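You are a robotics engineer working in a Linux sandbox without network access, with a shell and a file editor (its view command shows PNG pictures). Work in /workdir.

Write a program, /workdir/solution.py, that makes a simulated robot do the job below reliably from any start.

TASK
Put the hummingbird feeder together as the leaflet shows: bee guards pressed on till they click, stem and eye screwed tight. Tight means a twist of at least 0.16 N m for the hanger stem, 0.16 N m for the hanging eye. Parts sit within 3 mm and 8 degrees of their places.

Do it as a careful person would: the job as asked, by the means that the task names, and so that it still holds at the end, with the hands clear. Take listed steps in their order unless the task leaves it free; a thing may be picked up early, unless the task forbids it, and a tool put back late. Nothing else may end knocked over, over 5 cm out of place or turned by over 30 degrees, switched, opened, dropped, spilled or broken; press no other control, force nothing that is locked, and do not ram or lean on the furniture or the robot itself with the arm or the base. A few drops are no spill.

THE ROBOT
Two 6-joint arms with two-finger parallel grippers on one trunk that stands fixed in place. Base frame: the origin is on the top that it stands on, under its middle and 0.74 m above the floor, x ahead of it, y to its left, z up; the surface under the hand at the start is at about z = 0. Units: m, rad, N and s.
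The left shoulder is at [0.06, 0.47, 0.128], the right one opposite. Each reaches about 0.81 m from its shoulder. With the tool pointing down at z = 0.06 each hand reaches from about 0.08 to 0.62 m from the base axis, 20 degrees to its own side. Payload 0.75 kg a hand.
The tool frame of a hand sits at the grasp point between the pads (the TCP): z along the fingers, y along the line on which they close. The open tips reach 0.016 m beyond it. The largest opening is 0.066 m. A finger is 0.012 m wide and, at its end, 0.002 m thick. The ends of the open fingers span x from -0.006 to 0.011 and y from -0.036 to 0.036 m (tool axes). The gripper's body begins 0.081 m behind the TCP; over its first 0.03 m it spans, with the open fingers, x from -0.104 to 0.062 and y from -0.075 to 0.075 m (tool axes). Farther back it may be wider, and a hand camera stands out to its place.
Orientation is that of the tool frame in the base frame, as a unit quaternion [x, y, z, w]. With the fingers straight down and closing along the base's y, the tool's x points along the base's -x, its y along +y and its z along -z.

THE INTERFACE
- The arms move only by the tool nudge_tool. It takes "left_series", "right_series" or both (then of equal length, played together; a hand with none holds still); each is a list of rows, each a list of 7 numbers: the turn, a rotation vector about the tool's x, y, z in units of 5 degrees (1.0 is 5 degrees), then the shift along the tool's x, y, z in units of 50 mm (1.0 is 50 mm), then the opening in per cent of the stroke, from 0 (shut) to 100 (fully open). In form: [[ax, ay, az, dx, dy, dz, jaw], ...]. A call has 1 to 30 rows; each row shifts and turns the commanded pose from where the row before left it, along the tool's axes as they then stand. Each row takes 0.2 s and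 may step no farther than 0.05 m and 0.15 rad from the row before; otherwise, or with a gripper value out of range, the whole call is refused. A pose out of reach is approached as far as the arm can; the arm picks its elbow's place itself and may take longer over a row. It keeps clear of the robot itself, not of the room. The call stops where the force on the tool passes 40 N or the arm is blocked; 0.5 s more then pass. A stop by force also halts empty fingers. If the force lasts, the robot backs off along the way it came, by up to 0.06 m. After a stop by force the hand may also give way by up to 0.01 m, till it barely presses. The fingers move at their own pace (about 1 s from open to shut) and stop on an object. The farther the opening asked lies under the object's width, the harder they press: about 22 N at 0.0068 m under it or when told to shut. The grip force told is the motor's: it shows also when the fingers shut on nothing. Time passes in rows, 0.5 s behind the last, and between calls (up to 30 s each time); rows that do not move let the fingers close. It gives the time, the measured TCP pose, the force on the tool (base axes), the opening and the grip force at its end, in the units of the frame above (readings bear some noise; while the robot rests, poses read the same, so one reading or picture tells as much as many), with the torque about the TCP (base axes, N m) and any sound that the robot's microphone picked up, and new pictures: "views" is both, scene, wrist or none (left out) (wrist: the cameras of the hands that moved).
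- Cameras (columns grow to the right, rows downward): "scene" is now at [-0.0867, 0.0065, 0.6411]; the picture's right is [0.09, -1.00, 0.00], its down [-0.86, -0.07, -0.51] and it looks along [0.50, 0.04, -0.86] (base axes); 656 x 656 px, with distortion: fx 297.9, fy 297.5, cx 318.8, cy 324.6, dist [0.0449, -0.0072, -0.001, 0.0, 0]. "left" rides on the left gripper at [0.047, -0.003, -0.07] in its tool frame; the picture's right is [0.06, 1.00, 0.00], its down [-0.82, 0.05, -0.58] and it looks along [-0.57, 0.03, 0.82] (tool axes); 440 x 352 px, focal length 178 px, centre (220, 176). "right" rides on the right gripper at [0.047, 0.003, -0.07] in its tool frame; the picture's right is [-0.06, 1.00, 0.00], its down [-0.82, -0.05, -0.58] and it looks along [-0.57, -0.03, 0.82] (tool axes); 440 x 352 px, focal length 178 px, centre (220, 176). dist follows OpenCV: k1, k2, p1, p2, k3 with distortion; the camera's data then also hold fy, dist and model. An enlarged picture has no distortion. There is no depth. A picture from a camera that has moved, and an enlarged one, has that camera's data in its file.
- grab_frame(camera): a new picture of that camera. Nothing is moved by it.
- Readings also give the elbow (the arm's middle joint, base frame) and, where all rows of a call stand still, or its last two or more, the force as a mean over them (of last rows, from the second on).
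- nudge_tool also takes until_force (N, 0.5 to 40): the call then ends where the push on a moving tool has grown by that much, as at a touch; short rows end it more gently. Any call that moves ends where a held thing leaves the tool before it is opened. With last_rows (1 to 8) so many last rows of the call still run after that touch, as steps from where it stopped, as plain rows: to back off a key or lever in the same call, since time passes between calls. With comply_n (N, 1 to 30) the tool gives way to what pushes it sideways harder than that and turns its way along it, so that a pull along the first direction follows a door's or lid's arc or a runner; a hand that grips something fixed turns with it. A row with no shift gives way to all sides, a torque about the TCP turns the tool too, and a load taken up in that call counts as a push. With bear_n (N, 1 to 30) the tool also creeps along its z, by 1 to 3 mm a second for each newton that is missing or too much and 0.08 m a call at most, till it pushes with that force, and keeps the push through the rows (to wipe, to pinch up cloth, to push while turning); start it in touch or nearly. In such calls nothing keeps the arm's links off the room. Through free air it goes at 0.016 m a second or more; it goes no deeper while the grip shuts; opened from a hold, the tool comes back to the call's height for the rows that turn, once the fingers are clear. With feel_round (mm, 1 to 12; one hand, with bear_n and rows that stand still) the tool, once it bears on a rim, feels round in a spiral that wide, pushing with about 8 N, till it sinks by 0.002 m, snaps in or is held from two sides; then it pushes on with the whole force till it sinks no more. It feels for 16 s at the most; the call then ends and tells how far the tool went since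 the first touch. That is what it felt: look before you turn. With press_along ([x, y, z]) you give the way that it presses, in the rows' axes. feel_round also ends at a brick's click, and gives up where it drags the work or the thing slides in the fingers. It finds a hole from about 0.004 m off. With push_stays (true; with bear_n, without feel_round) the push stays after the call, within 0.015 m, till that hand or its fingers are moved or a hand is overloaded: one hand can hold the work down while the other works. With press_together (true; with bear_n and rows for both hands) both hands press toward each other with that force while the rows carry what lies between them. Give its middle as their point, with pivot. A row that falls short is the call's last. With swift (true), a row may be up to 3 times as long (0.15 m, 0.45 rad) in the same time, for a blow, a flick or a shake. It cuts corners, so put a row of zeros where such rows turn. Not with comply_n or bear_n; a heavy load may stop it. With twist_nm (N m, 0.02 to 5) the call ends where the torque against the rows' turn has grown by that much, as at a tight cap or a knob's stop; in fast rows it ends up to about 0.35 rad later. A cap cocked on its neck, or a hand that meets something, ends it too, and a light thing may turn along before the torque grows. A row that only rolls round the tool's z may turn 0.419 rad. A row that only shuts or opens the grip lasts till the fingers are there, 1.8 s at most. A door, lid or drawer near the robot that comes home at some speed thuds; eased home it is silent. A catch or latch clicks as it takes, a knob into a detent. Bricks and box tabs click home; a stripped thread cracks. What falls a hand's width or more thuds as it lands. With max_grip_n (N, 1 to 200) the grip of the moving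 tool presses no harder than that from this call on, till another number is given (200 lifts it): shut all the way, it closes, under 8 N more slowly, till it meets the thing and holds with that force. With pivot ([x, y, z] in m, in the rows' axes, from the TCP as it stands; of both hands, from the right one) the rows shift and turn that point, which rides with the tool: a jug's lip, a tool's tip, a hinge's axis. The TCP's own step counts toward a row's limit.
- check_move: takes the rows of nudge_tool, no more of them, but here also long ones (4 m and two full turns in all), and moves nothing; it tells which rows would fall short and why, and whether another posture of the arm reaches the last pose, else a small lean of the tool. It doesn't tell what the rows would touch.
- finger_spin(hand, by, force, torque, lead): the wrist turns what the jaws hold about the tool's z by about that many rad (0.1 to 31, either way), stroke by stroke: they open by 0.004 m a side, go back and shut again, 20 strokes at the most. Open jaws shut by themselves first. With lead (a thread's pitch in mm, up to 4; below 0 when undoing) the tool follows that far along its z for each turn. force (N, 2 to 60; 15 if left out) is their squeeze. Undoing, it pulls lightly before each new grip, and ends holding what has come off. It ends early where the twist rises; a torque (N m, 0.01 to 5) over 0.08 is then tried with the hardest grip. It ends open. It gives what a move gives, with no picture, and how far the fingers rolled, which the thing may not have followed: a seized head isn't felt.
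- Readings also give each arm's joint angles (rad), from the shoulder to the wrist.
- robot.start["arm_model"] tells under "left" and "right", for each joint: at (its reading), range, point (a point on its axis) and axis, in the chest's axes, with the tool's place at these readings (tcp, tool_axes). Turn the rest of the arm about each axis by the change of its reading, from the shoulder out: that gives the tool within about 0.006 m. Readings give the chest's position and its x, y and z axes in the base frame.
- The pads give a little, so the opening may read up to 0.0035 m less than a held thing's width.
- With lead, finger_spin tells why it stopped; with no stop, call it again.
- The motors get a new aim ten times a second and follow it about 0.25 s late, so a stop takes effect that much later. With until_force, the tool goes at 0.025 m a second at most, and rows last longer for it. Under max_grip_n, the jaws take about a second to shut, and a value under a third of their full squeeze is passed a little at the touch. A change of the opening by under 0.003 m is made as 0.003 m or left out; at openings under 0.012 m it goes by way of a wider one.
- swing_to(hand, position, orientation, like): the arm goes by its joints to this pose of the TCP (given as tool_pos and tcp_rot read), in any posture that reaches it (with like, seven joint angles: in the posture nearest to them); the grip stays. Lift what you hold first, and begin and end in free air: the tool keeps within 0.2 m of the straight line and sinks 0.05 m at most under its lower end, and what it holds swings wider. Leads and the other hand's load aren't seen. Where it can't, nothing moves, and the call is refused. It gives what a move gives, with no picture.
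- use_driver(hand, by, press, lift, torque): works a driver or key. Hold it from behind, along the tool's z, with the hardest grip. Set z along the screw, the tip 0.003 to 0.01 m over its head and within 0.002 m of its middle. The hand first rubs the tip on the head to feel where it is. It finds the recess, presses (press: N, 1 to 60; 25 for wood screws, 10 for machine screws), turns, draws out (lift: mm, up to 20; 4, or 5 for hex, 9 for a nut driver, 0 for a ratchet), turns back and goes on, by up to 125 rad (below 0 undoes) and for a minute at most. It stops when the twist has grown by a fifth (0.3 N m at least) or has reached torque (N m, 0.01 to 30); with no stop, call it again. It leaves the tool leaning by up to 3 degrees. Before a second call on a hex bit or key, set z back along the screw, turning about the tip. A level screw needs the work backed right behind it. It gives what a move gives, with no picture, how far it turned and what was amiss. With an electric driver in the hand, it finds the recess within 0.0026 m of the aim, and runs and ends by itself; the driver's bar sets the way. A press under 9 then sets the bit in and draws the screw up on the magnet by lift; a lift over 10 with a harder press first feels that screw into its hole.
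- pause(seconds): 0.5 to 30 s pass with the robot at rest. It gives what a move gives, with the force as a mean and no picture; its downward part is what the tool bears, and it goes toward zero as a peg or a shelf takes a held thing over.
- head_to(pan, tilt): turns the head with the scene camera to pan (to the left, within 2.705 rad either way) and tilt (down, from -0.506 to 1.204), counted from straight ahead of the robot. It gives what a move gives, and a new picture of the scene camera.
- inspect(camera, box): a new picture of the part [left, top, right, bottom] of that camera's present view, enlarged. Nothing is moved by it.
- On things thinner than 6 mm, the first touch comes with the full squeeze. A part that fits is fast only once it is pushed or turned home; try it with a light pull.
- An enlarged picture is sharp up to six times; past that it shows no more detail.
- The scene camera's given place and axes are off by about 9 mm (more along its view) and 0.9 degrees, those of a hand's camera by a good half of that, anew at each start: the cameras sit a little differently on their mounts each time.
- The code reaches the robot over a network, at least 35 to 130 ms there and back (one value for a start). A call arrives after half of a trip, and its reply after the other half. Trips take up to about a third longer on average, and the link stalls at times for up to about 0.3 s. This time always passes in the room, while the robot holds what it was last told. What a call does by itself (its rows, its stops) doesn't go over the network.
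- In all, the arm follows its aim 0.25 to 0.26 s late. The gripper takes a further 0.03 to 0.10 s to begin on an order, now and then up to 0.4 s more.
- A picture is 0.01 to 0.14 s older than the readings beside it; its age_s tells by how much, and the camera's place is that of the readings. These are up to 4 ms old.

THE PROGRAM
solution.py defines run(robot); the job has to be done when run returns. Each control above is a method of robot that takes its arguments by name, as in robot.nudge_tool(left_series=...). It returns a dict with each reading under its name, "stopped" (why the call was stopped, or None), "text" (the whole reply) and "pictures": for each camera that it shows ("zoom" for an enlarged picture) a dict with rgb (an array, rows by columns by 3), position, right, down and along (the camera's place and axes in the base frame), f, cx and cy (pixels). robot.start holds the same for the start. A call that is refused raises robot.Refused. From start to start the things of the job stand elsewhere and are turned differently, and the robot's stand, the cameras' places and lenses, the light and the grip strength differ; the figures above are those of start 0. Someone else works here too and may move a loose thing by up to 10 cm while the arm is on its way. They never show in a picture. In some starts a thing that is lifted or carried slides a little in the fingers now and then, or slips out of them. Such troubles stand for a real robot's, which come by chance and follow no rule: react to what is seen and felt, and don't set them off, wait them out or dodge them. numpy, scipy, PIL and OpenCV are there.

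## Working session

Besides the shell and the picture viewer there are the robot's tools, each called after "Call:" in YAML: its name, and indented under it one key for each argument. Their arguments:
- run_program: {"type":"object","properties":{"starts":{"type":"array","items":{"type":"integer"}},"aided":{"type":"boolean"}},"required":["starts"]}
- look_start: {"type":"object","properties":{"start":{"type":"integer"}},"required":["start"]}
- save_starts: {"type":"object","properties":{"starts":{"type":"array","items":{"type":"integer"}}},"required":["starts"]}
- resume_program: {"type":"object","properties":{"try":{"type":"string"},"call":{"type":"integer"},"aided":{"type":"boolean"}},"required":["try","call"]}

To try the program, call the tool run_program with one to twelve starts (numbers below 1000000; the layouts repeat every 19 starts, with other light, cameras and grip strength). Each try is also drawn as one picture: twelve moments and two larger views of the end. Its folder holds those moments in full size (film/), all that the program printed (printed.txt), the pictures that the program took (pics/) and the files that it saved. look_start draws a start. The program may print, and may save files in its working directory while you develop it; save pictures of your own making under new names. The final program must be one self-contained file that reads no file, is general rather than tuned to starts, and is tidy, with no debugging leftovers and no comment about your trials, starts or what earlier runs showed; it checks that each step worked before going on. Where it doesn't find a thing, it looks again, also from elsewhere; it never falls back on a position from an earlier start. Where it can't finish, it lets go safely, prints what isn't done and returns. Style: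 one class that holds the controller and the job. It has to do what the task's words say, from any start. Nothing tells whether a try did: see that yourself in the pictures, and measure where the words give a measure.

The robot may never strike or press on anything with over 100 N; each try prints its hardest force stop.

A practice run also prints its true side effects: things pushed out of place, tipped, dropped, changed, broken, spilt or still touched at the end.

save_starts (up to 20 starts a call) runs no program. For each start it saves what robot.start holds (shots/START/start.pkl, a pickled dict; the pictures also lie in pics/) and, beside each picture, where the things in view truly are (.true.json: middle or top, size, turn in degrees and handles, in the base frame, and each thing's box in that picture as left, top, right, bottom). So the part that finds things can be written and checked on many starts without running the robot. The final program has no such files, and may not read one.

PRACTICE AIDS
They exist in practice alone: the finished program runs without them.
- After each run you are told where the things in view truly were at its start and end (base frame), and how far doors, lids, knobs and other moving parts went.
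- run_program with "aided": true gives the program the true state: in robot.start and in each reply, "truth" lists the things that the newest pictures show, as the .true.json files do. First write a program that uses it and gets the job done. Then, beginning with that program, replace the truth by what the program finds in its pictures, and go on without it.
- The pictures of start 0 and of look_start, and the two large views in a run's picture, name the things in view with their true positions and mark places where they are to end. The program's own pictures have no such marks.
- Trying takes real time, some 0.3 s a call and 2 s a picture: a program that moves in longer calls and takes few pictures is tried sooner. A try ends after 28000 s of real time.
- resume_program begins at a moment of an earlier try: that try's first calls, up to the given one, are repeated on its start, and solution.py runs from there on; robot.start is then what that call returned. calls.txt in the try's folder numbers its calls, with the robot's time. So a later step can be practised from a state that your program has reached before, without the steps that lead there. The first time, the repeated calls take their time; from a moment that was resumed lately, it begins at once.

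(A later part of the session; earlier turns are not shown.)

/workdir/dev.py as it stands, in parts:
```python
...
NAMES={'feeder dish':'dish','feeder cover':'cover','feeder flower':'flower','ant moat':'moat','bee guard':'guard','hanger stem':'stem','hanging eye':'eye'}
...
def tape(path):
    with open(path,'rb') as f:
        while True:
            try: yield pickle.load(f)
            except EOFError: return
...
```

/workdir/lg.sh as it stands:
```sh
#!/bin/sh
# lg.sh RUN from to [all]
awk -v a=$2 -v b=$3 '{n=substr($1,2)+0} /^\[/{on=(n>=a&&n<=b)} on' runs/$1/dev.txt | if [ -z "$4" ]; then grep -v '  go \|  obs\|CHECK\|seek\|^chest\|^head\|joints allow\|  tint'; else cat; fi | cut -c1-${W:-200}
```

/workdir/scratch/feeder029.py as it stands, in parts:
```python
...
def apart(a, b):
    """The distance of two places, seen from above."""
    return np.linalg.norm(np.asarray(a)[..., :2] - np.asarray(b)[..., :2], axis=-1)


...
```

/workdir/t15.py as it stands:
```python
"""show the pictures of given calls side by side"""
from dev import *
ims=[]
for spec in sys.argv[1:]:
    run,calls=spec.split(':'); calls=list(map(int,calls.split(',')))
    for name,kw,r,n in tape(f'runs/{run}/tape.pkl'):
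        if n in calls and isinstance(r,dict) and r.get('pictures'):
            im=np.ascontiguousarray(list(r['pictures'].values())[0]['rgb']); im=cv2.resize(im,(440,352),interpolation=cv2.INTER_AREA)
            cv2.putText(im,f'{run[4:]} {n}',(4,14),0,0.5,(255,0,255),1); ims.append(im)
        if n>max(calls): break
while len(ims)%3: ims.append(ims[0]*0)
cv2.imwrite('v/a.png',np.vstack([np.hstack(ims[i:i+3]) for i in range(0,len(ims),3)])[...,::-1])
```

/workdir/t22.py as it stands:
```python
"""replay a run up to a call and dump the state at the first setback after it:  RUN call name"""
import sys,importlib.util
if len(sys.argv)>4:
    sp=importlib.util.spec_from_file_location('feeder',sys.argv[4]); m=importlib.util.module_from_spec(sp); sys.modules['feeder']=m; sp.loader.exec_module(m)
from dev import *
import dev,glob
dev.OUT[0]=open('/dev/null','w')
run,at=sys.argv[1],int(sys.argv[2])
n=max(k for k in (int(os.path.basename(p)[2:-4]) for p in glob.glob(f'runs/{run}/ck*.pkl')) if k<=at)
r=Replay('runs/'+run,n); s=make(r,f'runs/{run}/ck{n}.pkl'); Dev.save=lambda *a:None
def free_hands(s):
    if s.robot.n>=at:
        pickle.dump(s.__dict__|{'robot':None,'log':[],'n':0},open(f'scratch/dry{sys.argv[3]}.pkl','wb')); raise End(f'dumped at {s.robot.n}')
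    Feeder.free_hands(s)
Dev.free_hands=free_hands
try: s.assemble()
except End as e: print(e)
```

Call:
run_program:
  starts: [21,28,30,33,34,10,27,37,38,39,42,43]
  aided: true

```text
start 21: the program ran to its end; ended at 908 s after 634 calls; force stops 0; side effects: none; picture: runs/029_start21/film.png
truly, at the start (base frame, m): feeder dish middle [0.38, 0.05, 0.032], turned -90.0 degrees; feeder cover middle [0.456, 0.381, 0.014], turned 174.0 degrees; feeder flower middle [0.527, 0.001, 0.008], turned 49.0 degrees; feeder flower middle [0.265, 0.067, 0.008], turned 79.0 degrees; feeder flower middle [0.182, -0.126, 0.008], turned -103.0 degrees; feeder flower middle [0.301, -0.432, 0.008], turned 22.0 degrees; feeder flower middle [0.238, -0.179, 0.008], turned 8.0 degrees; ant moat middle [0.349, 0.219, 0.012], turned 85.0 degrees; bee guard middle [0.247, -0.022, 0.008], turned -25.0 degrees; bee guard middle [0.418, 0.212, 0.008], turned -112.0 degrees; bee guard middle [0.231, -0.091, 0.008], turned -145.0 degrees; bee guard middle [0.44, -0.248, 0.008], turned 132.0 degrees; bee guard middle [0.357, -0.117, 0.008], turned 96.0 degrees; hanger stem middle [0.519, 0.08, 0.01], turned 169.0 degrees; hanging eye middle [0.614, 0.152, 0.008], turned -79.0 degrees; hummingbird feeder leaflet middle [0.622, -0.33, 0.133], turned -91.0 degrees
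truly, at the end (base frame, m): feeder cover middle [0.228, 0.0, 0.044], turned 145.0 degrees; feeder flower middle [0.283, -0.017, 0.041], turned 72.0 degrees; feeder flower middle [0.261, 0.047, 0.041], turned 0.0 degrees; feeder flower middle [0.193, 0.047, 0.041], turned 147.0 degrees; feeder flower middle [0.173, -0.019, 0.041], turned 2.0 degrees; feeder flower middle [0.229, -0.057, 0.041], turned 0.0 degrees; ant moat middle [0.226, -0.001, 0.118], turned -11.0 degrees; bee guard middle [0.193, 0.046, 0.057], turned 38.0 degrees; bee guard middle [0.261, 0.048, 0.057], turned -120.0 degrees; bee guard middle [0.173, -0.019, 0.057], turned 157.0 degrees; bee guard middle [0.283, -0.017, 0.057], turned 173.0 degrees; bee guard middle [0.229, -0.058, 0.057], turned 109.0 degrees; hanger stem middle [0.227, -0.001, 0.096], turned 155.0 degrees; hanging eye middle [0.227, -0.001, 0.155], turned 10.0 degrees; hummingbird feeder leaflet middle [0.622, -0.33, 0.133], turned -91.0 degrees
Setback: the cover has slipped out of the fingers
Setback: the stem has slipped out of the fingers
The feeder is put together.

start 28: the program ran to its end; ended at 808 s after 531 calls; force stops 0; side effects: none; picture: runs/029_start28/film.png
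truly, at the start (base frame, m): feeder dish middle [0.332, 0.014, 0.032], turned 173.0 degrees; feeder cover middle [0.332, 0.386, 0.014], turned 31.0 degrees; feeder flower middle [0.253, -0.243, 0.008], turned -150.0 degrees; feeder flower middle [0.302, -0.352, 0.008], turned -41.0 degrees; feeder flower middle [0.157, -0.205, 0.008], turned -2.0 degrees; feeder flower middle [0.389, -0.167, 0.008], turned -85.0 degrees; feeder flower middle [0.161, 0.017, 0.008], turned -38.0 degrees; ant moat middle [0.142, -0.116, 0.012], turned -175.0 degrees; bee guard middle [0.447, 0.13, 0.008], turned 136.0 degrees; bee guard middle [0.299, -0.171, 0.008], turned -126.0 degrees; bee guard middle [0.206, -0.153, 0.008], turned -148.0 degrees; bee guard middle [0.456, -0.109, 0.008], turned -88.0 degrees; bee guard middle [0.316, -0.294, 0.008], turned 133.0 degrees; hanger stem middle [0.16, 0.147, 0.01], turned 76.0 degrees; hanging eye middle [0.308, 0.166, 0.008], turned 150.0 degrees; hummingbird feeder leaflet middle [0.637, -0.178, 0.133], turned -94.0 degrees
truly, at the end (base frame, m): feeder cover middle [0.278, 0.004, 0.044], turned 108.0 degrees; feeder flower middle [0.223, 0.022, 0.041], turned 162.0 degrees; feeder flower middle [0.278, 0.062, 0.041], turned -180.0 degrees; feeder flower middle [0.244, -0.043, 0.041], turned -35.0 degrees; feeder flower middle [0.333, 0.022, 0.041], turned 37.0 degrees; feeder flower middle [0.312, -0.042, 0.041], turned 161.0 degrees; ant moat middle [0.278, 0.003, 0.118], turned 58.0 degrees; bee guard middle [0.244, -0.043, 0.057], turned -38.0 degrees; bee guard middle [0.278, 0.062, 0.057], turned 32.0 degrees; bee guard middle [0.333, 0.022, 0.057], turned 4.0 degrees; bee guard middle [0.223, 0.022, 0.057], turned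 65.0 degrees; bee guard middle [0.312, -0.042, 0.057], turned -112.0 degrees; hanger stem middle [0.278, 0.004, 0.096], turned -52.0 degrees; hanging eye middle [0.278, 0.004, 0.155], turned -8.0 degrees
The feeder is put together.

start 30: the program ran to its end; ended at 888 s after 605 calls; force stops 0; side effects: none; picture: runs/029_start30/film.png
truly, at the start (base frame, m): feeder dish middle [0.33, -0.1, 0.032], turned -90.0 degrees; feeder cover middle [0.143, 0.242, 0.014], turned -51.0 degrees; feeder flower middle [0.177, -0.163, 0.008], turned 6.0 degrees; feeder flower middle [0.37, -0.404, 0.008], turned -59.0 degrees; feeder flower middle [0.411, -0.264, 0.008], turned -29.0 degrees; feeder flower middle [0.441, -0.046, 0.008], turned 1.0 degrees; feeder flower middle [0.188, 0.044, 0.008], turned 40.0 degrees; ant moat middle [0.24, -0.232, 0.012], turned -26.0 degrees; bee guard middle [0.343, -0.225, 0.008], turned 130.0 degrees; bee guard middle [0.204, -0.404, 0.008], turned -85.0 degrees; bee guard middle [0.159, -0.309, 0.008], turned -132.0 degrees; bee guard middle [0.387, -0.211, 0.008], turned 170.0 degrees; bee guard middle [0.219, -0.079, 0.008], turned -153.0 degrees; hanger stem middle [0.518, 0.039, 0.01], turned -1.0 degrees; hanging eye middle [0.518, -0.118, 0.008], turned 136.0 degrees; hummingbird feeder leaflet middle [0.622, -0.46, 0.133], turned -97.0 degrees
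truly, at the end (base frame, m): feeder cover middle [0.223, 0.01, 0.044], turned 138.0 degrees; feeder flower middle [0.166, -0.002, 0.041], turned -78.0 degrees; feeder flower middle [0.194, 0.06, 0.041], turned -151.0 degrees; feeder flower middle [0.217, -0.048, 0.041], turned -78.0 degrees; feeder flower middle [0.276, -0.014, 0.041], turned -79.0 degrees; feeder flower middle [0.262, 0.053, 0.041], turned -76.0 degrees; ant moat middle [0.224, 0.009, 0.118], turned -150.0 degrees; bee guard middle [0.262, 0.053, 0.057], turned -94.0 degrees; bee guard middle [0.194, 0.06, 0.057], turned -178.0 degrees; bee guard middle [0.217, -0.048, 0.057], turned -117.0 degrees; bee guard middle [0.166, -0.002, 0.057], turned 59.0 degrees; bee guard middle [0.276, -0.014, 0.057], turned 94.0 degrees; hanger stem middle [0.224, 0.01, 0.096], turned 24.0 degrees; hanging eye middle [0.224, 0.01, 0.155], turned 133.0 degrees; hummingbird feeder leaflet middle [0.622, -0.46, 0.133], turned -97.0 degrees
Setback: the guard isn't as it was seen
Setback: the hand hasn't got to its aim
The feeder is put together.

start 33: the program ran to its end; ended at 1043 s after 672 calls; force stops 0; side effects: none; picture: runs/029_start33/film.png
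truly, at the start (base frame, m): feeder dish middle [0.311, 0.086, 0.032], turned -90.0 degrees; feeder cover middle [0.292, 0.44, 0.014], turned -149.0 degrees; feeder flower middle [0.381, -0.131, 0.008], turned 9.0 degrees; feeder flower middle [0.26, -0.085, 0.008], turned -118.0 degrees; feeder flower middle [0.014, -0.118, 0.008], turned -87.0 degrees; feeder flower middle [0.193, 0.173, 0.008], turned 83.0 degrees; feeder flower middle [0.375, -0.218, 0.008], turned -93.0 degrees; ant moat middle [0.158, 0.082, 0.012], turned -20.0 degrees; bee guard middle [0.503, -0.099, 0.008], turned -128.0 degrees; bee guard middle [0.147, -0.099, 0.008], turned 28.0 degrees; bee guard middle [0.21, -0.169, 0.008], turned 148.0 degrees; bee guard middle [0.405, -0.064, 0.008], turned 8.0 degrees; bee guard middle [0.254, -0.267, 0.008], turned -144.0 degrees; hanger stem middle [0.122, 0.239, 0.01], turned 143.0 degrees; hanging eye middle [0.436, 0.027, 0.008], turned -62.0 degrees; hummingbird feeder leaflet middle [0.645, -0.169, 0.133], turned -89.0 degrees
truly, at the end (base frame, m): feeder cover middle [0.237, 0.003, 0.044], turned 16.0 degrees; feeder flower middle [0.192, 0.04, 0.041], turned -59.0 degrees; feeder flower middle [0.252, -0.052, 0.041], turned 159.0 degrees; feeder flower middle [0.295, 0.001, 0.041], turned -130.0 degrees; feeder flower middle [0.257, 0.058, 0.041], turned 86.0 degrees; feeder flower middle [0.189, -0.028, 0.041], turned -56.0 degrees; ant moat middle [0.237, 0.004, 0.118], turned -1.0 degrees; bee guard middle [0.257, 0.058, 0.057], turned -24.0 degrees; bee guard middle [0.295, 0.001, 0.057], turned 168.0 degrees; bee guard middle [0.188, -0.029, 0.057], turned 73.0 degrees; bee guard middle [0.252, -0.052, 0.057], turned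 -50.0 degrees; bee guard middle [0.191, 0.039, 0.057], turned 122.0 degrees; hanger stem middle [0.236, 0.003, 0.096], turned 176.0 degrees; hanging eye middle [0.236, 0.003, 0.155], turned 92.0 degrees
Setback: the flower isn't as it was seen
Setback: the moat has slipped out of the fingers
Setback: the guard has slipped out of the fingers
The feeder is put together.

start 34: the program ran to its end; ended at 883 s after 557 calls; force stops 0; side effects: none; picture: runs/029_start34/film.png
truly, at the start (base frame, m): feeder dish middle [0.258, 0.178, 0.032], turned 167.0 degrees; feeder cover middle [0.285, 0.453, 0.014], turned -23.0 degrees; feeder flower middle [0.217, -0.038, 0.008], turned 59.0 degrees; feeder flower middle [0.33, -0.155, 0.008], turned -92.0 degrees; feeder flower middle [0.328, 0.002, 0.008], turned 127.0 degrees; feeder flower middle [0.395, -0.183, 0.008], turned -35.0 degrees; feeder flower middle [0.327, -0.267, 0.008], turned 66.0 degrees; ant moat middle [0.102, -0.065, 0.012], turned -126.0 degrees; bee guard middle [0.392, -0.086, 0.008], turned -113.0 degrees; bee guard middle [0.257, -0.231, 0.008], turned -173.0 degrees; bee guard middle [0.427, 0.141, 0.008], turned 149.0 degrees; bee guard middle [0.391, -0.287, 0.008], turned -1.0 degrees; bee guard middle [0.352, -0.056, 0.008], turned -51.0 degrees; hanger stem middle [0.122, 0.236, 0.01], turned 170.0 degrees; hanging eye middle [0.49, 0.147, 0.008], turned 164.0 degrees; hummingbird feeder leaflet middle [0.614, -0.224, 0.133], turned -87.0 degrees
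truly, at the end (base frame, m): feeder cover middle [0.233, -0.006, 0.044], turned -121.0 degrees; feeder flower middle [0.255, -0.059, 0.041], turned -121.0 degrees; feeder flower middle [0.246, 0.05, 0.041], turned 95.0 degrees; feeder flower middle [0.29, -0.001, 0.041], turned -49.0 degrees; feeder flower middle [0.189, -0.044, 0.041], turned 22.0 degrees; feeder flower middle [0.184, 0.024, 0.041], turned 24.0 degrees; ant moat middle [0.231, -0.006, 0.118], turned -10.0 degrees; bee guard middle [0.183, 0.024, 0.057], turned 112.0 degrees; bee guard middle [0.246, 0.05, 0.057], turned -11.0 degrees; bee guard middle [0.291, -0.002, 0.057], turned 117.0 degrees; bee guard middle [0.189, -0.044, 0.057], turned -8.0 degrees; bee guard middle [0.255, -0.06, 0.057], turned 161.0 degrees; hanger stem middle [0.232, -0.006, 0.096], turned 167.0 degrees; hanging eye middle [0.232, -0.006, 0.155], turned 117.0 degrees
Setback: the guard isn't as it was seen
The feeder is put together.

start 10: the program ran to its end; ended at 299 s after 172 calls; force stops 0; side effects: feeder flower1 is still touched; picture: runs/029_start10/film.png
truly, at the start (base frame, m): feeder dish middle [0.232, 0.085, 0.032], turned 83.0 degrees; feeder cover middle [0.366, 0.328, 0.014], turned -4.0 degrees; feeder flower middle [0.319, -0.137, 0.008], turned -25.0 degrees; feeder flower middle [0.218, -0.351, 0.008], turned 50.0 degrees; feeder flower middle [0.085, -0.225, 0.008], turned 177.0 degrees; feeder flower middle [0.155, 0.21, 0.008], turned -2.0 degrees; feeder flower middle [0.295, -0.35, 0.008], turned 91.0 degrees; ant moat middle [0.091, -0.134, 0.012], turned -50.0 degrees; bee guard middle [0.284, -0.078, 0.008], turned -136.0 degrees; bee guard middle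 [0.29, -0.245, 0.008], turned -106.0 degrees; bee guard middle [0.441, 0.071, 0.008], turned -159.0 degrees; bee guard middle [0.166, -0.214, 0.008], turned -27.0 degrees; bee guard middle [0.253, -0.235, 0.008], turned -137.0 degrees; hanger stem middle [0.409, -0.036, 0.01], turned -19.0 degrees; hanging eye middle [0.187, -0.091, 0.008], turned 170.0 degrees; hummingbird feeder leaflet middle [0.559, -0.297, 0.133], turned -91.0 degrees
truly, at the end (base frame, m): feeder dish middle [0.26, -0.004, 0.032], turned 84.0 degrees; feeder cover middle [0.261, -0.005, 0.044], turned -37.0 degrees; feeder flower middle [0.294, -0.052, 0.042], turned 108.0 degrees; feeder flower middle [0.211, -0.365, 0.276], turned 51.0 degrees; feeder flower middle [0.085, -0.225, 0.008], turned 177.0 degrees; feeder flower middle [0.206, 0.014, 0.042], turned -38.0 degrees; feeder flower middle [0.225, -0.051, 0.042], turned 107.0 degrees; ant moat middle [0.091, -0.134, 0.012], turned -50.0 degrees; bee guard middle [0.369, -0.229, 0.008], turned -34.0 degrees; bee guard middle [0.29, -0.245, 0.008], turned -106.0 degrees; bee guard middle [0.441, 0.071, 0.008], turned -159.0 degrees; bee guard middle [0.166, -0.214, 0.008], turned -27.0 degrees; bee guard middle [0.253, -0.235, 0.008], turned -137.0 degrees; hanger stem middle [0.401, 0.146, 0.044], turned -122.0 degrees; hanging eye middle [0.397, -0.153, 0.008], turned -90.0 degrees; hummingbird feeder leaflet middle [0.559, -0.297, 0.133], turned -91.0 degrees
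Setback: this arm can't bring the flower to its place
Setback: there is no place for the flower
Setback: there is no place for the flower
Setback: there is no place for the flower
Setback: there is no place for the flower
Setback: there is no place for the flower
Giving up: too many setbacks
Setback: there is no place for the flower
Setback: there is no place for the flower
Setback: there is no place for the flower
Not done: flower, flower, guard, guard, guard, guard, guard, stem, moat, eye

start 27: the program ran to its end; ended at 257 s after 165 calls; force stops 0; side effects: feeder flower1 is still touched; picture: runs/029_start27/film.png
truly, at the start (base frame, m): feeder dish middle [0.532, 0.357, 0.032], turned -104.0 degrees; feeder cover middle [0.268, 0.331, 0.014], turned -168.0 degrees; feeder flower middle [0.342, -0.107, 0.008], turned 161.0 degrees; feeder flower middle [0.413, -0.009, 0.008], turned 3.0 degrees; feeder flower middle [0.259, -0.154, 0.008], turned -176.0 degrees; feeder flower middle [0.126, -0.249, 0.008], turned -124.0 degrees; feeder flower middle [0.45, -0.175, 0.008], turned 111.0 degrees; ant moat middle [0.255, -0.007, 0.012], turned 41.0 degrees; bee guard middle [0.316, -0.293, 0.008], turned 41.0 degrees; bee guard middle [0.243, -0.364, 0.008], turned -23.0 degrees; bee guard middle [0.467, -0.349, 0.008], turned 149.0 degrees; bee guard middle [0.43, -0.077, 0.008], turned 144.0 degrees; bee guard middle [0.317, -0.207, 0.008], turned 157.0 degrees; hanger stem middle [0.487, 0.013, 0.01], turned -80.0 degrees; hanging eye middle [0.537, 0.225, 0.008], turned 87.0 degrees; hummingbird feeder leaflet middle [0.66, -0.283, 0.133], turned -97.0 degrees
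truly, at the end (base frame, m): feeder dish middle [0.258, -0.004, 0.032], turned 158.0 degrees; feeder cover middle [0.259, -0.003, 0.044], turned -146.0 degrees; feeder flower middle [0.258, -0.06, 0.042], turned 142.0 degrees; feeder flower middle [0.411, -0.011, 0.086], turned 3.0 degrees; feeder flower middle [0.203, -0.019, 0.042], turned 143.0 degrees; feeder flower middle [0.294, 0.043, 0.042], turned -2.0 degrees; feeder flower middle [0.314, -0.022, 0.042], turned -146.0 degrees; ant moat middle [0.397, 0.119, 0.012], turned 62.0 degrees; bee guard middle [0.316, -0.293, 0.008], turned 41.0 degrees; bee guard middle [0.243, -0.364, 0.008], turned -23.0 degrees; bee guard middle [0.43, -0.077, 0.008], turned 144.0 degrees; bee guard middle [0.317, -0.207, 0.008], turned 157.0 degrees; hanger stem middle [0.487, 0.013, 0.01], turned -80.0 degrees; hanging eye middle [0.537, 0.225, 0.008], turned 87.0 degrees; hummingbird feeder leaflet middle [0.66, -0.283, 0.133], turned -97.0 degrees
Setback: the cover isn't as it was seen
Setback: this arm can't bring the flower to its place
Setback: there is no place for the flower
Setback: there is no place for the flower
Setback: there is no place for the flower
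Setback: there is no place for the flower
Setback: there is no place for the flower
Giving up: too many setbacks
Setback: there is no place for the flower
Setback: there is no place for the flower
Setback: there is no place for the flower
Not done: flower, guard, guard, guard, guard, guard, stem, moat, eye

start 37: the program ran to its end; ended at 1441 s after 1056 calls; force stops 0; side effects: none; picture: runs/029_start37/film.png
truly, at the start (base frame, m): feeder dish middle [0.242, 0.106, 0.032], turned -176.0 degrees; feeder cover middle [0.41, 0.404, 0.014], turned 31.0 degrees; feeder flower middle [0.329, -0.121, 0.008], turned -5.0 degrees; feeder flower middle [0.242, -0.091, 0.008], turned -105.0 degrees; feeder flower middle [0.292, -0.285, 0.008], turned -56.0 degrees; feeder flower middle [0.376, 0.103, 0.008], turned 99.0 degrees; feeder flower middle [0.455, 0.062, 0.008], turned 104.0 degrees; ant moat middle [0.493, 0.161, 0.012], turned 40.0 degrees; bee guard middle [0.086, -0.002, 0.008], turned 14.0 degrees; bee guard middle [0.333, -0.059, 0.008], turned 163.0 degrees; bee guard middle [0.46, -0.207, 0.008], turned -94.0 degrees; bee guard middle [0.228, -0.263, 0.008], turned 65.0 degrees; bee guard middle [0.417, -0.017, 0.008], turned 62.0 degrees; hanger stem middle [0.484, -0.046, 0.01], turned -137.0 degrees; hanging eye middle [0.383, -0.222, 0.008], turned -65.0 degrees; hummingbird feeder leaflet middle [0.683, -0.204, 0.133], turned -94.0 degrees
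truly, at the end (base frame, m): feeder cover middle [0.206, 0.006, 0.044], turned 168.0 degrees; feeder flower middle [0.156, 0.035, 0.041], turned 169.0 degrees; feeder flower middle [0.218, 0.063, 0.041], turned 97.0 degrees; feeder flower middle [0.264, 0.012, 0.041], turned 104.0 degrees; feeder flower middle [0.23, -0.047, 0.041], turned 167.0 degrees; feeder flower middle [0.164, -0.033, 0.041], turned 102.0 degrees; ant moat middle [0.206, 0.006, 0.118], turned -57.0 degrees; bee guard middle [0.23, -0.047, 0.057], turned 78.0 degrees; bee guard middle [0.219, 0.063, 0.057], turned -107.0 degrees; bee guard middle [0.264, 0.012, 0.057], turned -16.0 degrees; bee guard middle [0.163, -0.033, 0.057], turned 73.0 degrees; bee guard middle [0.156, 0.035, 0.057], turned -170.0 degrees; hanger stem middle [0.207, 0.006, 0.096], turned 18.0 degrees; hanging eye middle [0.207, 0.006, 0.155], turned 167.0 degrees
Setback: the stem doesn't go on
Setback: the stem doesn't go on
Setback: the stem doesn't go on
Setback: the stem doesn't get tight
The feeder is put together.

start 38: the program ran to its end; ended at 937 s after 613 calls; force stops 0; side effects: none; picture: runs/029_start38/film.png
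truly, at the start (base frame, m): feeder dish middle [0.252, 0.021, 0.032], turned -129.0 degrees; feeder cover middle [0.306, 0.296, 0.014], turned -171.0 degrees; feeder flower middle [0.46, -0.256, 0.008], turned 16.0 degrees; feeder flower middle [0.5, -0.053, 0.008], turned -91.0 degrees; feeder flower middle [0.062, -0.091, 0.008], turned -105.0 degrees; feeder flower middle [0.368, -0.228, 0.008], turned 55.0 degrees; feeder flower middle [0.434, 0.032, 0.008], turned -47.0 degrees; ant moat middle [0.579, 0.007, 0.012], turned -152.0 degrees; bee guard middle [0.411, -0.177, 0.008], turned -137.0 degrees; bee guard middle [0.477, 0.13, 0.008], turned -136.0 degrees; bee guard middle [0.431, 0.144, 0.008], turned 34.0 degrees; bee guard middle [0.282, -0.19, 0.008], turned -135.0 degrees; bee guard middle [0.424, -0.094, 0.008], turned 68.0 degrees; hanger stem middle [0.604, 0.112, 0.01], turned 145.0 degrees; hanging eye middle [0.37, -0.347, 0.008], turned 109.0 degrees; hummingbird feeder leaflet middle [0.652, -0.274, 0.133], turned -89.0 degrees
truly, at the end (base frame, m): feeder cover middle [0.221, 0.0, 0.044], turned 37.0 degrees; feeder flower middle [0.188, -0.047, 0.041], turned 35.0 degrees; feeder flower middle [0.257, -0.046, 0.041], turned 179.0 degrees; feeder flower middle [0.276, 0.019, 0.041], turned 108.0 degrees; feeder flower middle [0.167, 0.018, 0.041], turned 37.0 degrees; feeder flower middle [0.221, 0.059, 0.041], turned 109.0 degrees; ant moat middle [0.22, -0.001, 0.118], turned -118.0 degrees; bee guard middle [0.166, 0.018, 0.057], turned -53.0 degrees; bee guard middle [0.256, -0.046, 0.057], turned 79.0 degrees; bee guard middle [0.276, 0.019, 0.057], turned -172.0 degrees; bee guard middle [0.188, -0.047, 0.057], turned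 -127.0 degrees; bee guard middle [0.221, 0.058, 0.057], turned 120.0 degrees; hanger stem middle [0.221, 0.0, 0.096], turned -92.0 degrees; hanging eye middle [0.221, 0.0, 0.155], turned -177.0 degrees
The feeder is put together.

start 39: the program ran to its end; ended at 970 s after 663 calls; force stops 0; side effects: none; picture: runs/029_start39/film.png
truly, at the start (base frame, m): feeder dish middle [0.484, 0.037, 0.032], turned -90.0 degrees; feeder cover middle [0.356, 0.422, 0.014], turned 1.0 degrees; feeder flower middle [0.282, -0.17, 0.008], turned -166.0 degrees; feeder flower middle [0.427, -0.309, 0.008], turned 108.0 degrees; feeder flower middle [0.283, 0.084, 0.008], turned -64.0 degrees; feeder flower middle [0.251, -0.324, 0.008], turned 144.0 degrees; feeder flower middle [0.491, -0.223, 0.008], turned -78.0 degrees; ant moat middle [0.338, -0.096, 0.012], turned 157.0 degrees; bee guard middle [0.406, -0.129, 0.008], turned -11.0 degrees; bee guard middle [0.268, -0.231, 0.008], turned 26.0 degrees; bee guard middle [0.23, 0.112, 0.008], turned -17.0 degrees; bee guard middle [0.478, -0.173, 0.008], turned -83.0 degrees; bee guard middle [0.343, -0.257, 0.008], turned -151.0 degrees; hanger stem middle [0.318, 0.213, 0.01], turned -101.0 degrees; hanging eye middle [0.324, -0.001, 0.008], turned 37.0 degrees; hummingbird feeder leaflet middle [0.704, -0.09, 0.133], turned -91.0 degrees
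truly, at the end (base frame, m): feeder cover middle [0.226, 0.004, 0.044], turned -101.0 degrees; feeder flower middle [0.169, 0.015, 0.041], turned 112.0 degrees; feeder flower middle [0.266, -0.038, 0.041], turned -29.0 degrees; feeder flower middle [0.278, 0.029, 0.041], turned 115.0 degrees; feeder flower middle [0.219, 0.062, 0.041], turned 45.0 degrees; feeder flower middle [0.198, -0.047, 0.041], turned -174.0 degrees; ant moat middle [0.227, 0.004, 0.118], turned -76.0 degrees; bee guard middle [0.169, 0.015, 0.057], turned -148.0 degrees; bee guard middle [0.279, 0.028, 0.057], turned 151.0 degrees; bee guard middle [0.265, -0.039, 0.057], turned 153.0 degrees; bee guard middle [0.219, 0.062, 0.057], turned 93.0 degrees; bee guard middle [0.198, -0.047, 0.057], turned -150.0 degrees; hanger stem middle [0.226, 0.003, 0.096], turned -176.0 degrees; hanging eye middle [0.226, 0.003, 0.155], turned -23.0 degrees
Setback: the flower isn't as it was seen
The feeder is put together.

start 42: the program ran to its end; ended at 898 s after 574 calls; force stops 0; side effects: none; picture: runs/029_start42/film.png
truly, at the start (base frame, m): feeder dish middle [0.342, 0.068, 0.032], turned -96.0 degrees; feeder cover middle [0.335, 0.406, 0.014], turned 160.0 degrees; feeder flower middle [0.192, 0.23, 0.008], turned 14.0 degrees; feeder flower middle [0.197, -0.169, 0.008], turned 5.0 degrees; feeder flower middle [0.053, 0.077, 0.008], turned -123.0 degrees; feeder flower middle [0.132, -0.256, 0.008], turned -159.0 degrees; feeder flower middle [0.37, -0.168, 0.008], turned 30.0 degrees; ant moat middle [0.166, 0.072, 0.012], turned -178.0 degrees; bee guard middle [0.516, 0.115, 0.008], turned -131.0 degrees; bee guard middle [0.307, -0.153, 0.008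], turned -50.0 degrees; bee guard middle [0.239, -0.101, 0.008], turned -51.0 degrees; bee guard middle [0.287, -0.088, 0.008], turned 31.0 degrees; bee guard middle [0.368, -0.087, 0.008], turned 130.0 degrees; hanger stem middle [0.568, 0.226, 0.01], turned 150.0 degrees; hanging eye middle [0.122, -0.16, 0.008], turned 43.0 degrees; hummingbird feeder leaflet middle [0.538, -0.256, 0.133], turned -94.0 degrees
truly, at the end (base frame, m): feeder cover middle [0.232, 0.004, 0.044], turned -92.0 degrees; feeder flower middle [0.174, 0.006, 0.041], turned 54.0 degrees; feeder flower middle [0.277, -0.031, 0.041], turned 52.0 degrees; feeder flower middle [0.215, 0.06, 0.041], turned -163.0 degrees; feeder flower middle [0.212, -0.05, 0.041], turned -162.0 degrees; feeder flower middle [0.279, 0.037, 0.041], turned 125.0 degrees; ant moat middle [0.232, 0.003, 0.118], turned -157.0 degrees; bee guard middle [0.174, 0.006, 0.057], turned 17.0 degrees; bee guard middle [0.28, 0.037, 0.057], turned 114.0 degrees; bee guard middle [0.212, -0.05, 0.057], turned -41.0 degrees; bee guard middle [0.215, 0.06, 0.057], turned -45.0 degrees; bee guard middle [0.278, -0.031, 0.057], turned 136.0 degrees; hanger stem middle [0.231, 0.003, 0.096], turned 152.0 degrees; hanging eye middle [0.231, 0.003, 0.155], turned -13.0 degrees; hummingbird feeder leaflet middle [0.538, -0.256, 0.133], turned -94.0 degrees
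Setback: the dish isn't as it was seen
The feeder is put together.

start 43: the program ran to its end; ended at 1017 s after 681 calls; force stops 0; side effects: none; picture: runs/029_start43/film.png
truly, at the start (base frame, m): feeder dish middle [0.388, 0.108, 0.032], turned 8.0 degrees; feeder cover middle [0.291, 0.463, 0.014], turned -64.0 degrees; feeder flower middle [0.209, -0.265, 0.008], turned 14.0 degrees; feeder flower middle [0.399, -0.173, 0.008], turned 119.0 degrees; feeder flower middle [0.069, -0.063, 0.008], turned 180.0 degrees; feeder flower middle [0.145, -0.227, 0.008], turned 83.0 degrees; feeder flower middle [0.147, 0.026, 0.008], turned -66.0 degrees; ant moat middle [0.338, 0.25, 0.012], turned -32.0 degrees; bee guard middle [0.086, -0.13, 0.008], turned 31.0 degrees; bee guard middle [0.319, -0.091, 0.008], turned -22.0 degrees; bee guard middle [0.269, 0.037, 0.008], turned -166.0 degrees; bee guard middle [0.239, 0.084, 0.008], turned 106.0 degrees; bee guard middle [0.322, -0.161, 0.008], turned -150.0 degrees; hanger stem middle [0.489, 0.343, 0.01], turned 68.0 degrees; hanging eye middle [0.289, -0.037, 0.008], turned -110.0 degrees; hummingbird feeder leaflet middle [0.616, -0.116, 0.133], turned -92.0 degrees
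truly, at the end (base frame, m): feeder cover middle [0.229, 0.007, 0.044], turned 80.0 degrees; feeder flower middle [0.257, 0.058, 0.041], turned -63.0 degrees; feeder flower middle [0.189, 0.049, 0.041], turned 6.0 degrees; feeder flower middle [0.237, -0.051, 0.041], turned -65.0 degrees; feeder flower middle [0.177, -0.018, 0.041], turned 7.0 degrees; feeder flower middle [0.286, -0.003, 0.041], turned 8.0 degrees; ant moat middle [0.229, 0.007, 0.118], turned -34.0 degrees; bee guard middle [0.237, -0.05, 0.057], turned 38.0 degrees; bee guard middle [0.257, 0.058, 0.057], turned 165.0 degrees; bee guard middle [0.189, 0.049, 0.057], turned 87.0 degrees; bee guard middle [0.177, -0.018, 0.057], turned -175.0 degrees; hanger stem middle [0.228, 0.007, 0.096], turned -48.0 degrees; hanging eye middle [0.228, 0.007, 0.155], turned -11.0 degrees
Setback: the hand hasn't got to its aim
Setback: this arm can't bring the flower to its place
Setback: this arm can't bring the flower to its place
The feeder is put together.
```

```bash
cd /workdir; for s in 10 27; do W=170 ./lg.sh 029_start$s 150 175 | head -24; echo; done; python3 t22.py 029_start10 150 106;  python3 t22.py 029_start27 150 107
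```

```text
[154 270s] enter flower4 True off [ 0.61 -0.27 19.87] entry 24.6 calls 4
[158 275s] advance
[158 275s] fetch flower
[158 275s] pick right flower6 [ 224 -346   18]/180
[160 278s]   recog flower6 0:0.96/1 0:0.96/1 now 0 true 0
[162 281s]   grip flower6 w 32.4 N 33.3
[164 283s] fetch -> right w [48.4, 32.4]
[164 283s] fit right flower6
[164 283s] fit RAISED RuntimeError("this arm can't bring the flower to its place") 
[164 283s] FREE HANDS
[164 283s] withdraw right
[165 285s] FREE HANDS
[165 285s] withdraw right
[166 287s] FREE HANDS
[166 287s] withdraw right
[167 289s] FREE HANDS
[167 289s] withdraw right
[168 291s] FREE HANDS
[168 291s] withdraw right
[169 293s] finish
[169 293s] FREE HANDS
[169 293s] withdraw right
[170 295s] FREE HANDS
[170 295s] withdraw right

[151 238s] advance
[151 238s] fetch flower
[151 238s] pick right flower3 [414  -3  19]/180
[153 240s]   recog flower3 0:0.90/1 0:0.90/1 now 0 true 0
[155 243s]   grip flower3 w 32.5 N 24.9
[157 245s] fetch -> right w [51.4, 32.5]
[157 245s] fit right flower3
[157 245s] fit RAISED RuntimeError("this arm can't bring the flower to its place") 
[157 245s] FREE HANDS
[157 245s] withdraw right
[158 246s] FREE HANDS
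[158 246s] withdraw right
[159 248s] FREE HANDS
[159 248s] withdraw right
[160 250s] FREE HANDS
[160 250s] withdraw right
[161 251s] FREE HANDS
[161 251s] withdraw right
[162 252s] finish
[162 252s] FREE HANDS
[162 252s] withdraw right
[163 254s] FREE HANDS
[163 254s] withdraw right
[164 256s] FREE HANDS

Setback: this arm can't bring the flower to its place
dumped at 164
Setback: this arm can't bring the flower to its place
dumped at 157
```

```bash
cd /workdir && n=$(grep -n "fit .* stem12" runs/029_start37/dev.txt | head -1 | cut -d: -f1); tail -n +$((n-8)) runs/029_start37/dev.txt | head -64 | cut -c1-180
```

```text
[350 496s]   go r 8 [ 501 -199   23] e [0.5 1.  3.7] dq [ 2 -2 -9 -2 10  3] F [0.1, 0.3, -0.1]
[351 497s]   go r 1 [ 500 -200   22] e [-0.9 -0.1  2.1] dq [ 0 -4 -1  0  7  0] F [-2.2, -1.3, -0.2]
[352 498s]   go r 1 [ 501 -201   21] e [-0.  -1.4  1. ] dq [ 0 -3  1 -6  3  2] F [-2.9, -1.7, -0.5]
[353 499s]   go r 1 [ 501 -200   21] e [-0.  -0.3  2.7] dq [ 0 -3 -3 -1  8 -1] F [-2.3, -0.7, -0.1]
[354 500s]   grip stem12 w 24.8 N 32.9
[355 500s]   obs right z1.0 stem12 True share 0.90/215 d [-0.17 -0.05 -0.48] [ 0.   0.1 -0.3] err [ 5.5  0.4 -0.6] tilt 0
[356 502s]   go r 4 [ 500 -201   60] e [-0.5 -0.7  0.1] dq [  0   6 -10  -1  16   1] F [-0.6, 0.2, -2.9]
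[356 502s] fetch -> right w [48.2, 24.8]
[356 502s] fit right stem12
[358 513s]   go r 48 [259  -2 121] e [-0.7 -0.2  1.6] dq [ 2  1 -7 -1 10  4] F [0.4, 0.9, -2.2]
[359 513s]   obs right z1.0 cover1 True share 0.91/574 d [0.16 1.19 0.19] [-0.   0.   0.2] err [ 6.6  1.2 -0.2] tilt 0
[359 513s] track 0.2 1.2 ('cover', [0.254, -0.004, 0.044], 54.0, 0) ('stem', [0.252, -0.003, 0.144], -4.0, 0)
[359 513s]   obs right z1.0 stem12 True share 0.87/209 d [-0.    0.06 -0.17] [ 0.4  0.2 -1.6] err [ 7.4  1.3 -0.8] tilt 0
[360 515s]   go r 4 [261  -3  90] e [ 0.9 -0.1  2.3] dq [-2  0 -7  0  8  3] F [-0.8, 0.5, -0.1]
[361 516s]   go r 1 [259  -4  89] e [-0.4 -1.2  1. ] dq [-1  0 -3  1 11 -1] F [-1.1, -2.2, -2.0]
[362 517s]   go r 1 [259  -5  89] e [-0.6 -1.4  0.5] dq [ 1 -1  0 -3  7  0] F [0.5, -2.2, -1.6]
[363 518s]   go r 1 [260  -4  90] e [ 0.  -1.1  1.6] dq [-1 -3  0  0  6 -1] F [-1.4, -2.7, -1.7]
[364 519s]   go r 3 [260  -5  85] e [-0.3 -0.2  6.3] dq [  0 -10  -4   2   9   0] F [-2.2, -3.1, 4.1]
[365 520s]   go r 1 [259  -3  88] e [-0.3 -0.6 -0.1] dq [ 1 -1  1 -1  1  2] F [-0.5, 1.5, -2.7]
[366 521s]   go r 3 [259  -4  85] e [ 0.4 -0.2  6.2] dq [ 0 -9 -6 -3  9  1] F [-0.8, -2.5, 2.4]
[367 522s]   go r 1 [260  -3  88] e [ 0.1 -0.8 -0.4] dq [ 0  5 -8 -2 13 -1] F [-0.5, -0.1, -2.9]
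[368 524s]   go r 3 [260  -4  85] e [ 0.2 -0.2  6.2] dq [  0 -10  -3  -2   7   1] F [-1.3, -2.0, 3.3]
[369 525s]   go r 1 [259  -2  88] e [ 0.1 -0.1  0. ] dq [ 0  1 -1 -1  2 -1] F [0.9, 1.8, -1.9]
[370 526s]   go r 3 [259  -2  85] e [0.4 0.1 6.3] dq [-1 -8 -7  0 10  0] F [-1.0, -4.2, 3.6]
[371 527s]   go r 1 [262  -4  89] e [ 0.2 -1.3  0.6] dq [ 1  3 -7 -5 14  0] F [1.0, 1.9, -1.3]
[372 528s]   go r 1 [261  -3  89] e [-1.1 -0.3  0.4] dq [ 0 -1  1  6  2  0] F [0.4, -0.6, -1.3]
[373 529s]   go r 1 [261  -3  90] e [-0.7 -0.2  1.2] dq [ 0 -1 -3  3  6  0] F [-1.0, -1.3, -2.3]
[374 530s]   go r 1 [261  -3  90] e [ 0.3 -0.4  2.2] dq [-1 -4 -1  0  3 -3] F [-1.2, -0.5, -0.9]
[375 531s]   go r 1 [261  -3  87] e [-0.5 -0.7  0.7] dq [ 1 -3  2 -1  2  2] F [-1.5, -2.3, -0.7]
[376 532s]   go r 3 [261  -4  85] e [0.4 0.1 6. ] dq [  0  -4 -14  -1  18  -1] F [-1.4, -3.1, 3.5]
[376 532s] enter stem12 False off [ 1.73  0.98 11.3 ] entry 11.2 calls 17
[377 534s]   go r 4 [259  -3 121] e [-0.6  0.3  1.1] dq [  1   5 -11  -1  13   0] F [0.3, 0.9, -2.0]
[378 534s]   obs right z1.0 cover1 True share 0.88/570 d [-0.21 -0.09  0.13] [-0.  0. -0.] err [ 6.7  0.3 -0.2] tilt 0
[378 534s] track -0.0 0.2 ('cover', [0.254, -0.003, 0.044], 54.0, 0) ('stem', [0.253, -0.004, 0.144], -2.0, 0)
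[378 534s]   obs right z1.0 stem12 True share 0.88/209 d [-0.07  0.05 -0.04] [ 0.2  0.3 -0.3] err [ 6.6  1.3 -0.7] tilt 0
[379 536s]   go r 4 [260  -2  92] e [0.5 0.8 3.5] dq [  1  -1 -10  -2   9  -3] F [-0.2, 0.2, 0.4]
[380 537s]   go r 1 [259  -5  89] e [-1.  -1.3  0.7] dq [ 0  0 -3  2 12  0] F [-1.8, -2.9, -1.6]
[381 538s]   go r 1 [260  -3  91] e [ 0.3 -0.3  2.5] dq [  0   1 -10  -2  14   1] F [-1.2, -2.2, -0.4]
[382 539s]   go r 1 [260  -5  88] e [-0.  -1.3  0.4] dq [ 0  1 -3 -2 10 -2] F [-2.4, -3.0, -2.2]
[383 540s]   go r 1 [259  -3  92] e [-0.5 -0.1  3.4] dq [ 1 -1 -9  0 13  3] F [0.1, -1.8, -1.0]
[384 541s]   go r 3 [260  -4  85] e [0.5 0.1 6.1] dq [-1 -9 -5  0  6 -3] F [-1.4, -2.0, 3.3]
[385 542s]   go r 1 [259  -4  86] e [-0.4 -0.8 -2.1] dq [ 0  7 -5 -1  9  0] F [0.3, 0.0, -1.1]
[386 543s]   go r 1 [259  -4  88] e [-0.5 -0.9 -1.9] dq [ 0  6 -3  0  8  1] F [-0.1, 0.4, -2.2]
[387 545s]   go r 3 [259  -4  85] e [ 0.5 -0.2  6.3] dq [-1 -8 -8 -2 12  2] F [-1.6, -4.2, 3.9]
[388 546s]   go r 1 [260  -3  88] e [-0.2 -0.6 -0.3] dq [ 0  5 -6  0 10  0] F [0.3, 1.9, -1.3]
[389 547s]   go r 3 [260  -3  85] e [0.  0.4 6.2] dq [ 0 -9 -6  1  8 -3] F [-0.8, -2.4, 3.5]
[390 548s]   go r 1 [261  -5  88] e [-0.8 -1.4 -0.6] dq [ 1  5 -5 -2 14  0] F [0.2, 0.6, -1.6]
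[391 549s]   go r 1 [261  -4  88] e [ 0.1 -0.1  0.5] dq [ 0  1 -3 -1  4 -2] F [-0.6, -2.5, -2.0]
[392 550s]   go r 3 [261  -5  85] e [ 0.5 -0.5  6.4] dq [ -1 -11  -4   0   8   1] F [-1.0, -2.2, 5.4]
[393 552s]   go r 3 [260   0  89] e [0.4 1.3 1.3] dq [  0   8 -19   1  16   0] F [1.4, 3.9, -1.0]
[394 553s]   go r 1 [259  -3  89] e [-0.2 -1.5  1.4] dq [-1 -1 -2  0 10 -2] F [-1.3, -2.4, -0.8]
[395 554s]   go r 1 [260  -2  89] e [-0.2 -0.5  1. ] dq [ 0  2 -7 -1 11  1] F [-1.9, -3.5, -0.8]
[396 555s]   go r 3 [259  -2  85] e [0.  0.9 6.2] dq [ 0 -9 -6  1  5  0] F [-0.9, -0.8, 4.9]
[396 555s] enter stem12 False off [-0.49 -0.94 11.44] entry 11.2 calls 18
[397 557s]   go r 4 [260  -4 119] e [ 0.5 -0.8 -0.3] dq [-2  5 -8  2 12 -1] F [-0.7, -0.7, -2.4]
[398 557s]   obs right z1.0 cover1 True share 0.88/573 d [-0.06 -0.54 -0.05] [0. 0. 0.] err [ 6.8  0.8 -0.2] tilt 0
[398 557s] track 0.0 0.5 ('cover', [0.254, -0.003, 0.044], 54.0, 0) ('stem', [0.254, -0.005, 0.143], -1.0, 1)
[398 557s]   obs right z1.0 stem12 True share 0.89/210 d [-0.06 -0.01  0.09] [ 0.   0.2 -0.6] err [ 7.2  1.6 -1. ] tilt 1
[399 558s]   go r 4 [261  -2  91] e [0.7 0.3 2.9] dq [ 0 -2 -6 -3  6 -5] F [0.8, 0.9, 0.1]
[400 559s]   go r 1 [261  -4  88] e [-0.  -1.5  0.6] dq [-1  1 -3 -2 11 -4] F [-2.0, -2.8, -0.4]
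[401 560s]   go r 1 [260  -3  91] e [-0.4 -0.   2.5] dq [ 0  0 -8  1 11  2] F [-0.7, -2.0, -1.6]
[402 561s]   go r 1 [260  -3  90] e [-0.  -0.1  2.4] dq [ 0 -5  0  0  1  0] F [-0.9, -2.6, -0.5]
[403 563s]   go r 1 [259  -3  88] e [-0.5 -0.7  1.2] dq [ 1 -2  0 -1  5  2] F [-1.8, -3.3, -1.5]
[404 564s]   go r 3 [259  -4  85] e [ 0.5 -0.   6.2] dq [ -1 -11  -3  -1   5  -1] F [-1.0, -3.4, 3.8]
```

```bash
cd /workdir && cat > t24.py <<'E'
from dev import *
import glob
for run in sorted(glob.glob('runs/029_*')):
    out=[];last=None
    for name,kw,r,n in tape(run+'/tape.pkl'):
        if isinstance(r,dict) and r.get('truth'):
            T={NAMES.get(t['name']):np.array(t['centre']) for t in r['truth']}
            if 'dish' in T and 'cover' in T and apart(T['dish'],T['cover'])<0.01 and T['cover'][2]<0.046:
                out.append(np.r_[n,(T['dish']-T['cover'])[:2]*1000])
    out=np.array(out)
    if len(out): print(run,len(out),[ (int(c[0,0]),c[:,1:].mean(0).round(1).tolist()) for c in np.array_split(out,min(4,len(out)))])
E
python3 t24.py; python3 t15.py 029_start37:359,378,398; grep "enter stem\|enter eye" runs/029*/dev.txt | cut -c10-120
```

```text
runs/029_start10 71 [(102, [0.0, 1.0]), (120, [-1.0, 1.0]), (138, [-0.9, 1.0]), (156, [-1.0, 1.0])]
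runs/029_start21 512 [(123, [-0.2, 0.1]), (251, [0.0, -0.7]), (379, [-0.0, -1.0]), (507, [-0.1, -1.0])]
runs/029_start27 81 [(85, [0.2, 0.1]), (106, [0.5, 0.9]), (126, [-0.7, 1.0]), (146, [-1.0, -0.8])]
runs/029_start28 455 [(74, [-0.8, 0.1]), (188, [-0.7, 0.4]), (302, [0.1, 0.3]), (416, [0.3, 0.2])]
runs/029_start30 360 [(107, [-0.8, 0.2]), (197, [0.0, -0.3]), (287, [0.0, 0.7]), (377, [0.1, 0.5])]
runs/029_start33 330 [(133, [0.0, 0.4]), (216, [-0.4, 0.0]), (299, [-0.0, 1.0]), (381, [0.0, 0.4])]
runs/029_start34 255 [(115, [-0.3, 0.3]), (179, [-0.3, -1.0]), (243, [-0.0, -1.0]), (307, [0.0, -0.8])]
runs/029_start37 757 [(120, [0.0, 0.8]), (310, [0.1, 0.9]), (499, [-0.7, 0.7]), (688, [-0.2, 0.5])]
runs/029_start38 543 [(68, [0.7, -1.0]), (204, [0.2, -1.0]), (340, [-0.3, -0.7]), (476, [-0.5, -0.1])]
runs/029_start39 362 [(123, [-0.4, 0.1]), (214, [0.2, -0.1]), (305, [1.0, 0.2]), (395, [0.3, -0.1])]
runs/029_start42 445 [(127, [-0.9, -0.3]), (239, [-1.0, 0.0]), (350, [-0.7, -0.4]), (461, [-0.3, -0.8])]
runs/029_start43 448 [(158, [0.0, 0.1]), (270, [-0.0, -0.3]), (382, [-0.4, -0.9]), (494, [-0.2, -0.3])]
start21/dev.txt:[385 570s] enter stem12 True off [-0.41  2.11  8.02] entry 11.2 calls 10
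start21/dev.txt:[557 804s] enter eye14 True off [ 0.87 -0.65  7.29] entry 9.9 calls 5
start28/dev.txt:[296 445s] enter stem12 True off [ 0.22 -1.09  7.76] entry 11.2 calls 8
start28/dev.txt:[434 668s] enter eye14 True off [0.66 0.56 5.81] entry 9.9 calls 7
start30/dev.txt:[374 540s] enter stem12 True off [1.06 1.19 8.85] entry 11.2 calls 10
start30/dev.txt:[528 779s] enter eye14 True off [-0.05  0.08  4.76] entry 9.9 calls 2
start33/dev.txt:[453 705s] enter stem12 False off [-1.83 -1.01 11.08] entry 11.2 calls 12
start33/dev.txt:[458 711s] enter stem12 True off [-0.5   0.48  8.71] entry 11.2 calls 3
start33/dev.txt:[582 917s] enter eye14 True off [ 0.44 -0.27  7.14] entry 9.9 calls 2
start34/dev.txt:[353 559s] enter stem12 True off [-0.55  0.74  8.14] entry 11.2 calls 3
start34/dev.txt:[475 766s] enter eye14 True off [0.48 1.01 5.84] entry 9.9 calls 4
start37/dev.txt:[376 532s] enter stem12 False off [ 1.73  0.98 11.3 ] entry 11.2 calls 17
start37/dev.txt:[396 555s] enter stem12 False off [-0.49 -0.94 11.44] entry 11.2 calls 18
start37/dev.txt:[414 575s] enter stem12 False off [ 2.23  1.09 11.54] entry 11.2 calls 16
start37/dev.txt:[431 595s] enter stem12 False off [ 2.36  1.37 11.66] entry 11.2 calls 15
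start37/dev.txt:[476 664s] enter stem12 False off [ 0.11  2.69 11.64] entry 11.2 calls 18
start37/dev.txt:[494 684s] enter stem12 False off [-1.55  0.3  11.23] entry 11.2 calls 16
start37/dev.txt:[518 711s] enter stem12 False off [ 0.58  0.31 11.6 ] entry 11.2 calls 22
start37/dev.txt:[536 732s] enter stem12 False off [ 0.37  1.1  11.34] entry 11.2 calls 16
start37/dev.txt:[590 826s] enter stem12 False off [ 1.46  0.77 11.18] entry 11.2 calls 16
start37/dev.txt:[615 854s] enter stem12 False off [ 3.19  2.42 11.45] entry 11.2 calls 23
start37/dev.txt:[630 871s] enter stem12 False off [ 1.43  0.34 11.42] entry 11.2 calls 13
start37/dev.txt:[646 890s] enter stem12 False off [-1.36  2.19 11.36] entry 11.2 calls 14
start37/dev.txt:[689 955s] enter stem12 True off [-0.11  0.02  7.68] entry 11.2 calls 17
start37/dev.txt:[976 1328s] enter eye14 True off [-0.62 -0.08  4.41] entry 9.9 calls 2
start38/dev.txt:[337 537s] enter stem12 False off [ 2.08 -0.78 10.45] entry 11.2 calls 14
start38/dev.txt:[354 557s] enter stem12 False off [-2.05 -1.26 10.87] entry 11.2 calls 15
start38/dev.txt:[377 583s] enter stem12 False off [ 2.28 -0.24 10.57] entry 11.2 calls 21
start38/dev.txt:[390 597s] enter stem12 True off [0.76 0.33 8.74] entry 11.2 calls 11
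start38/dev.txt:[527 823s] enter eye14 True off [0.1  0.79 5.07] entry 9.9 calls 4
start39/dev.txt:[378 567s] enter stem12 False off [-0.27  1.33 11.06] entry 11.2 calls 12
start39/dev.txt:[389 581s] enter stem12 True off [-1.84  0.24  7.06] entry 11.2 calls 9
start39/dev.txt:[528 802s] enter eye14 False off [ 0.89 -0.2   9.52] entry 9.9 calls 13
start39/dev.txt:[547 822s] enter eye14 False off [-1.64 -0.64  9.4 ] entry 9.9 calls 15
start39/dev.txt:[566 842s] enter eye14 False off [-0.7  -2.14  9.51] entry 9.9 calls 15
start39/dev.txt:[581 857s] enter eye14 True off [ 0.09 -1.62  5.72] entry 9.9 calls 11
start42/dev.txt:[357 557s] enter stem12 True off [ 1.71 -0.48  6.84] entry 11.2 calls 4
start42/dev.txt:[498 787s] enter eye14 True off [-0.52  0.67  2.82] entry 9.9 calls 3
start43/dev.txt:[469 698s] enter stem12 True off [2.08 0.05 7.99] entry 11.2 calls 8
start43/dev.txt:[600 904s] enter eye14 True off [-0.03  0.16  6.85] entry 9.9 calls 3
```

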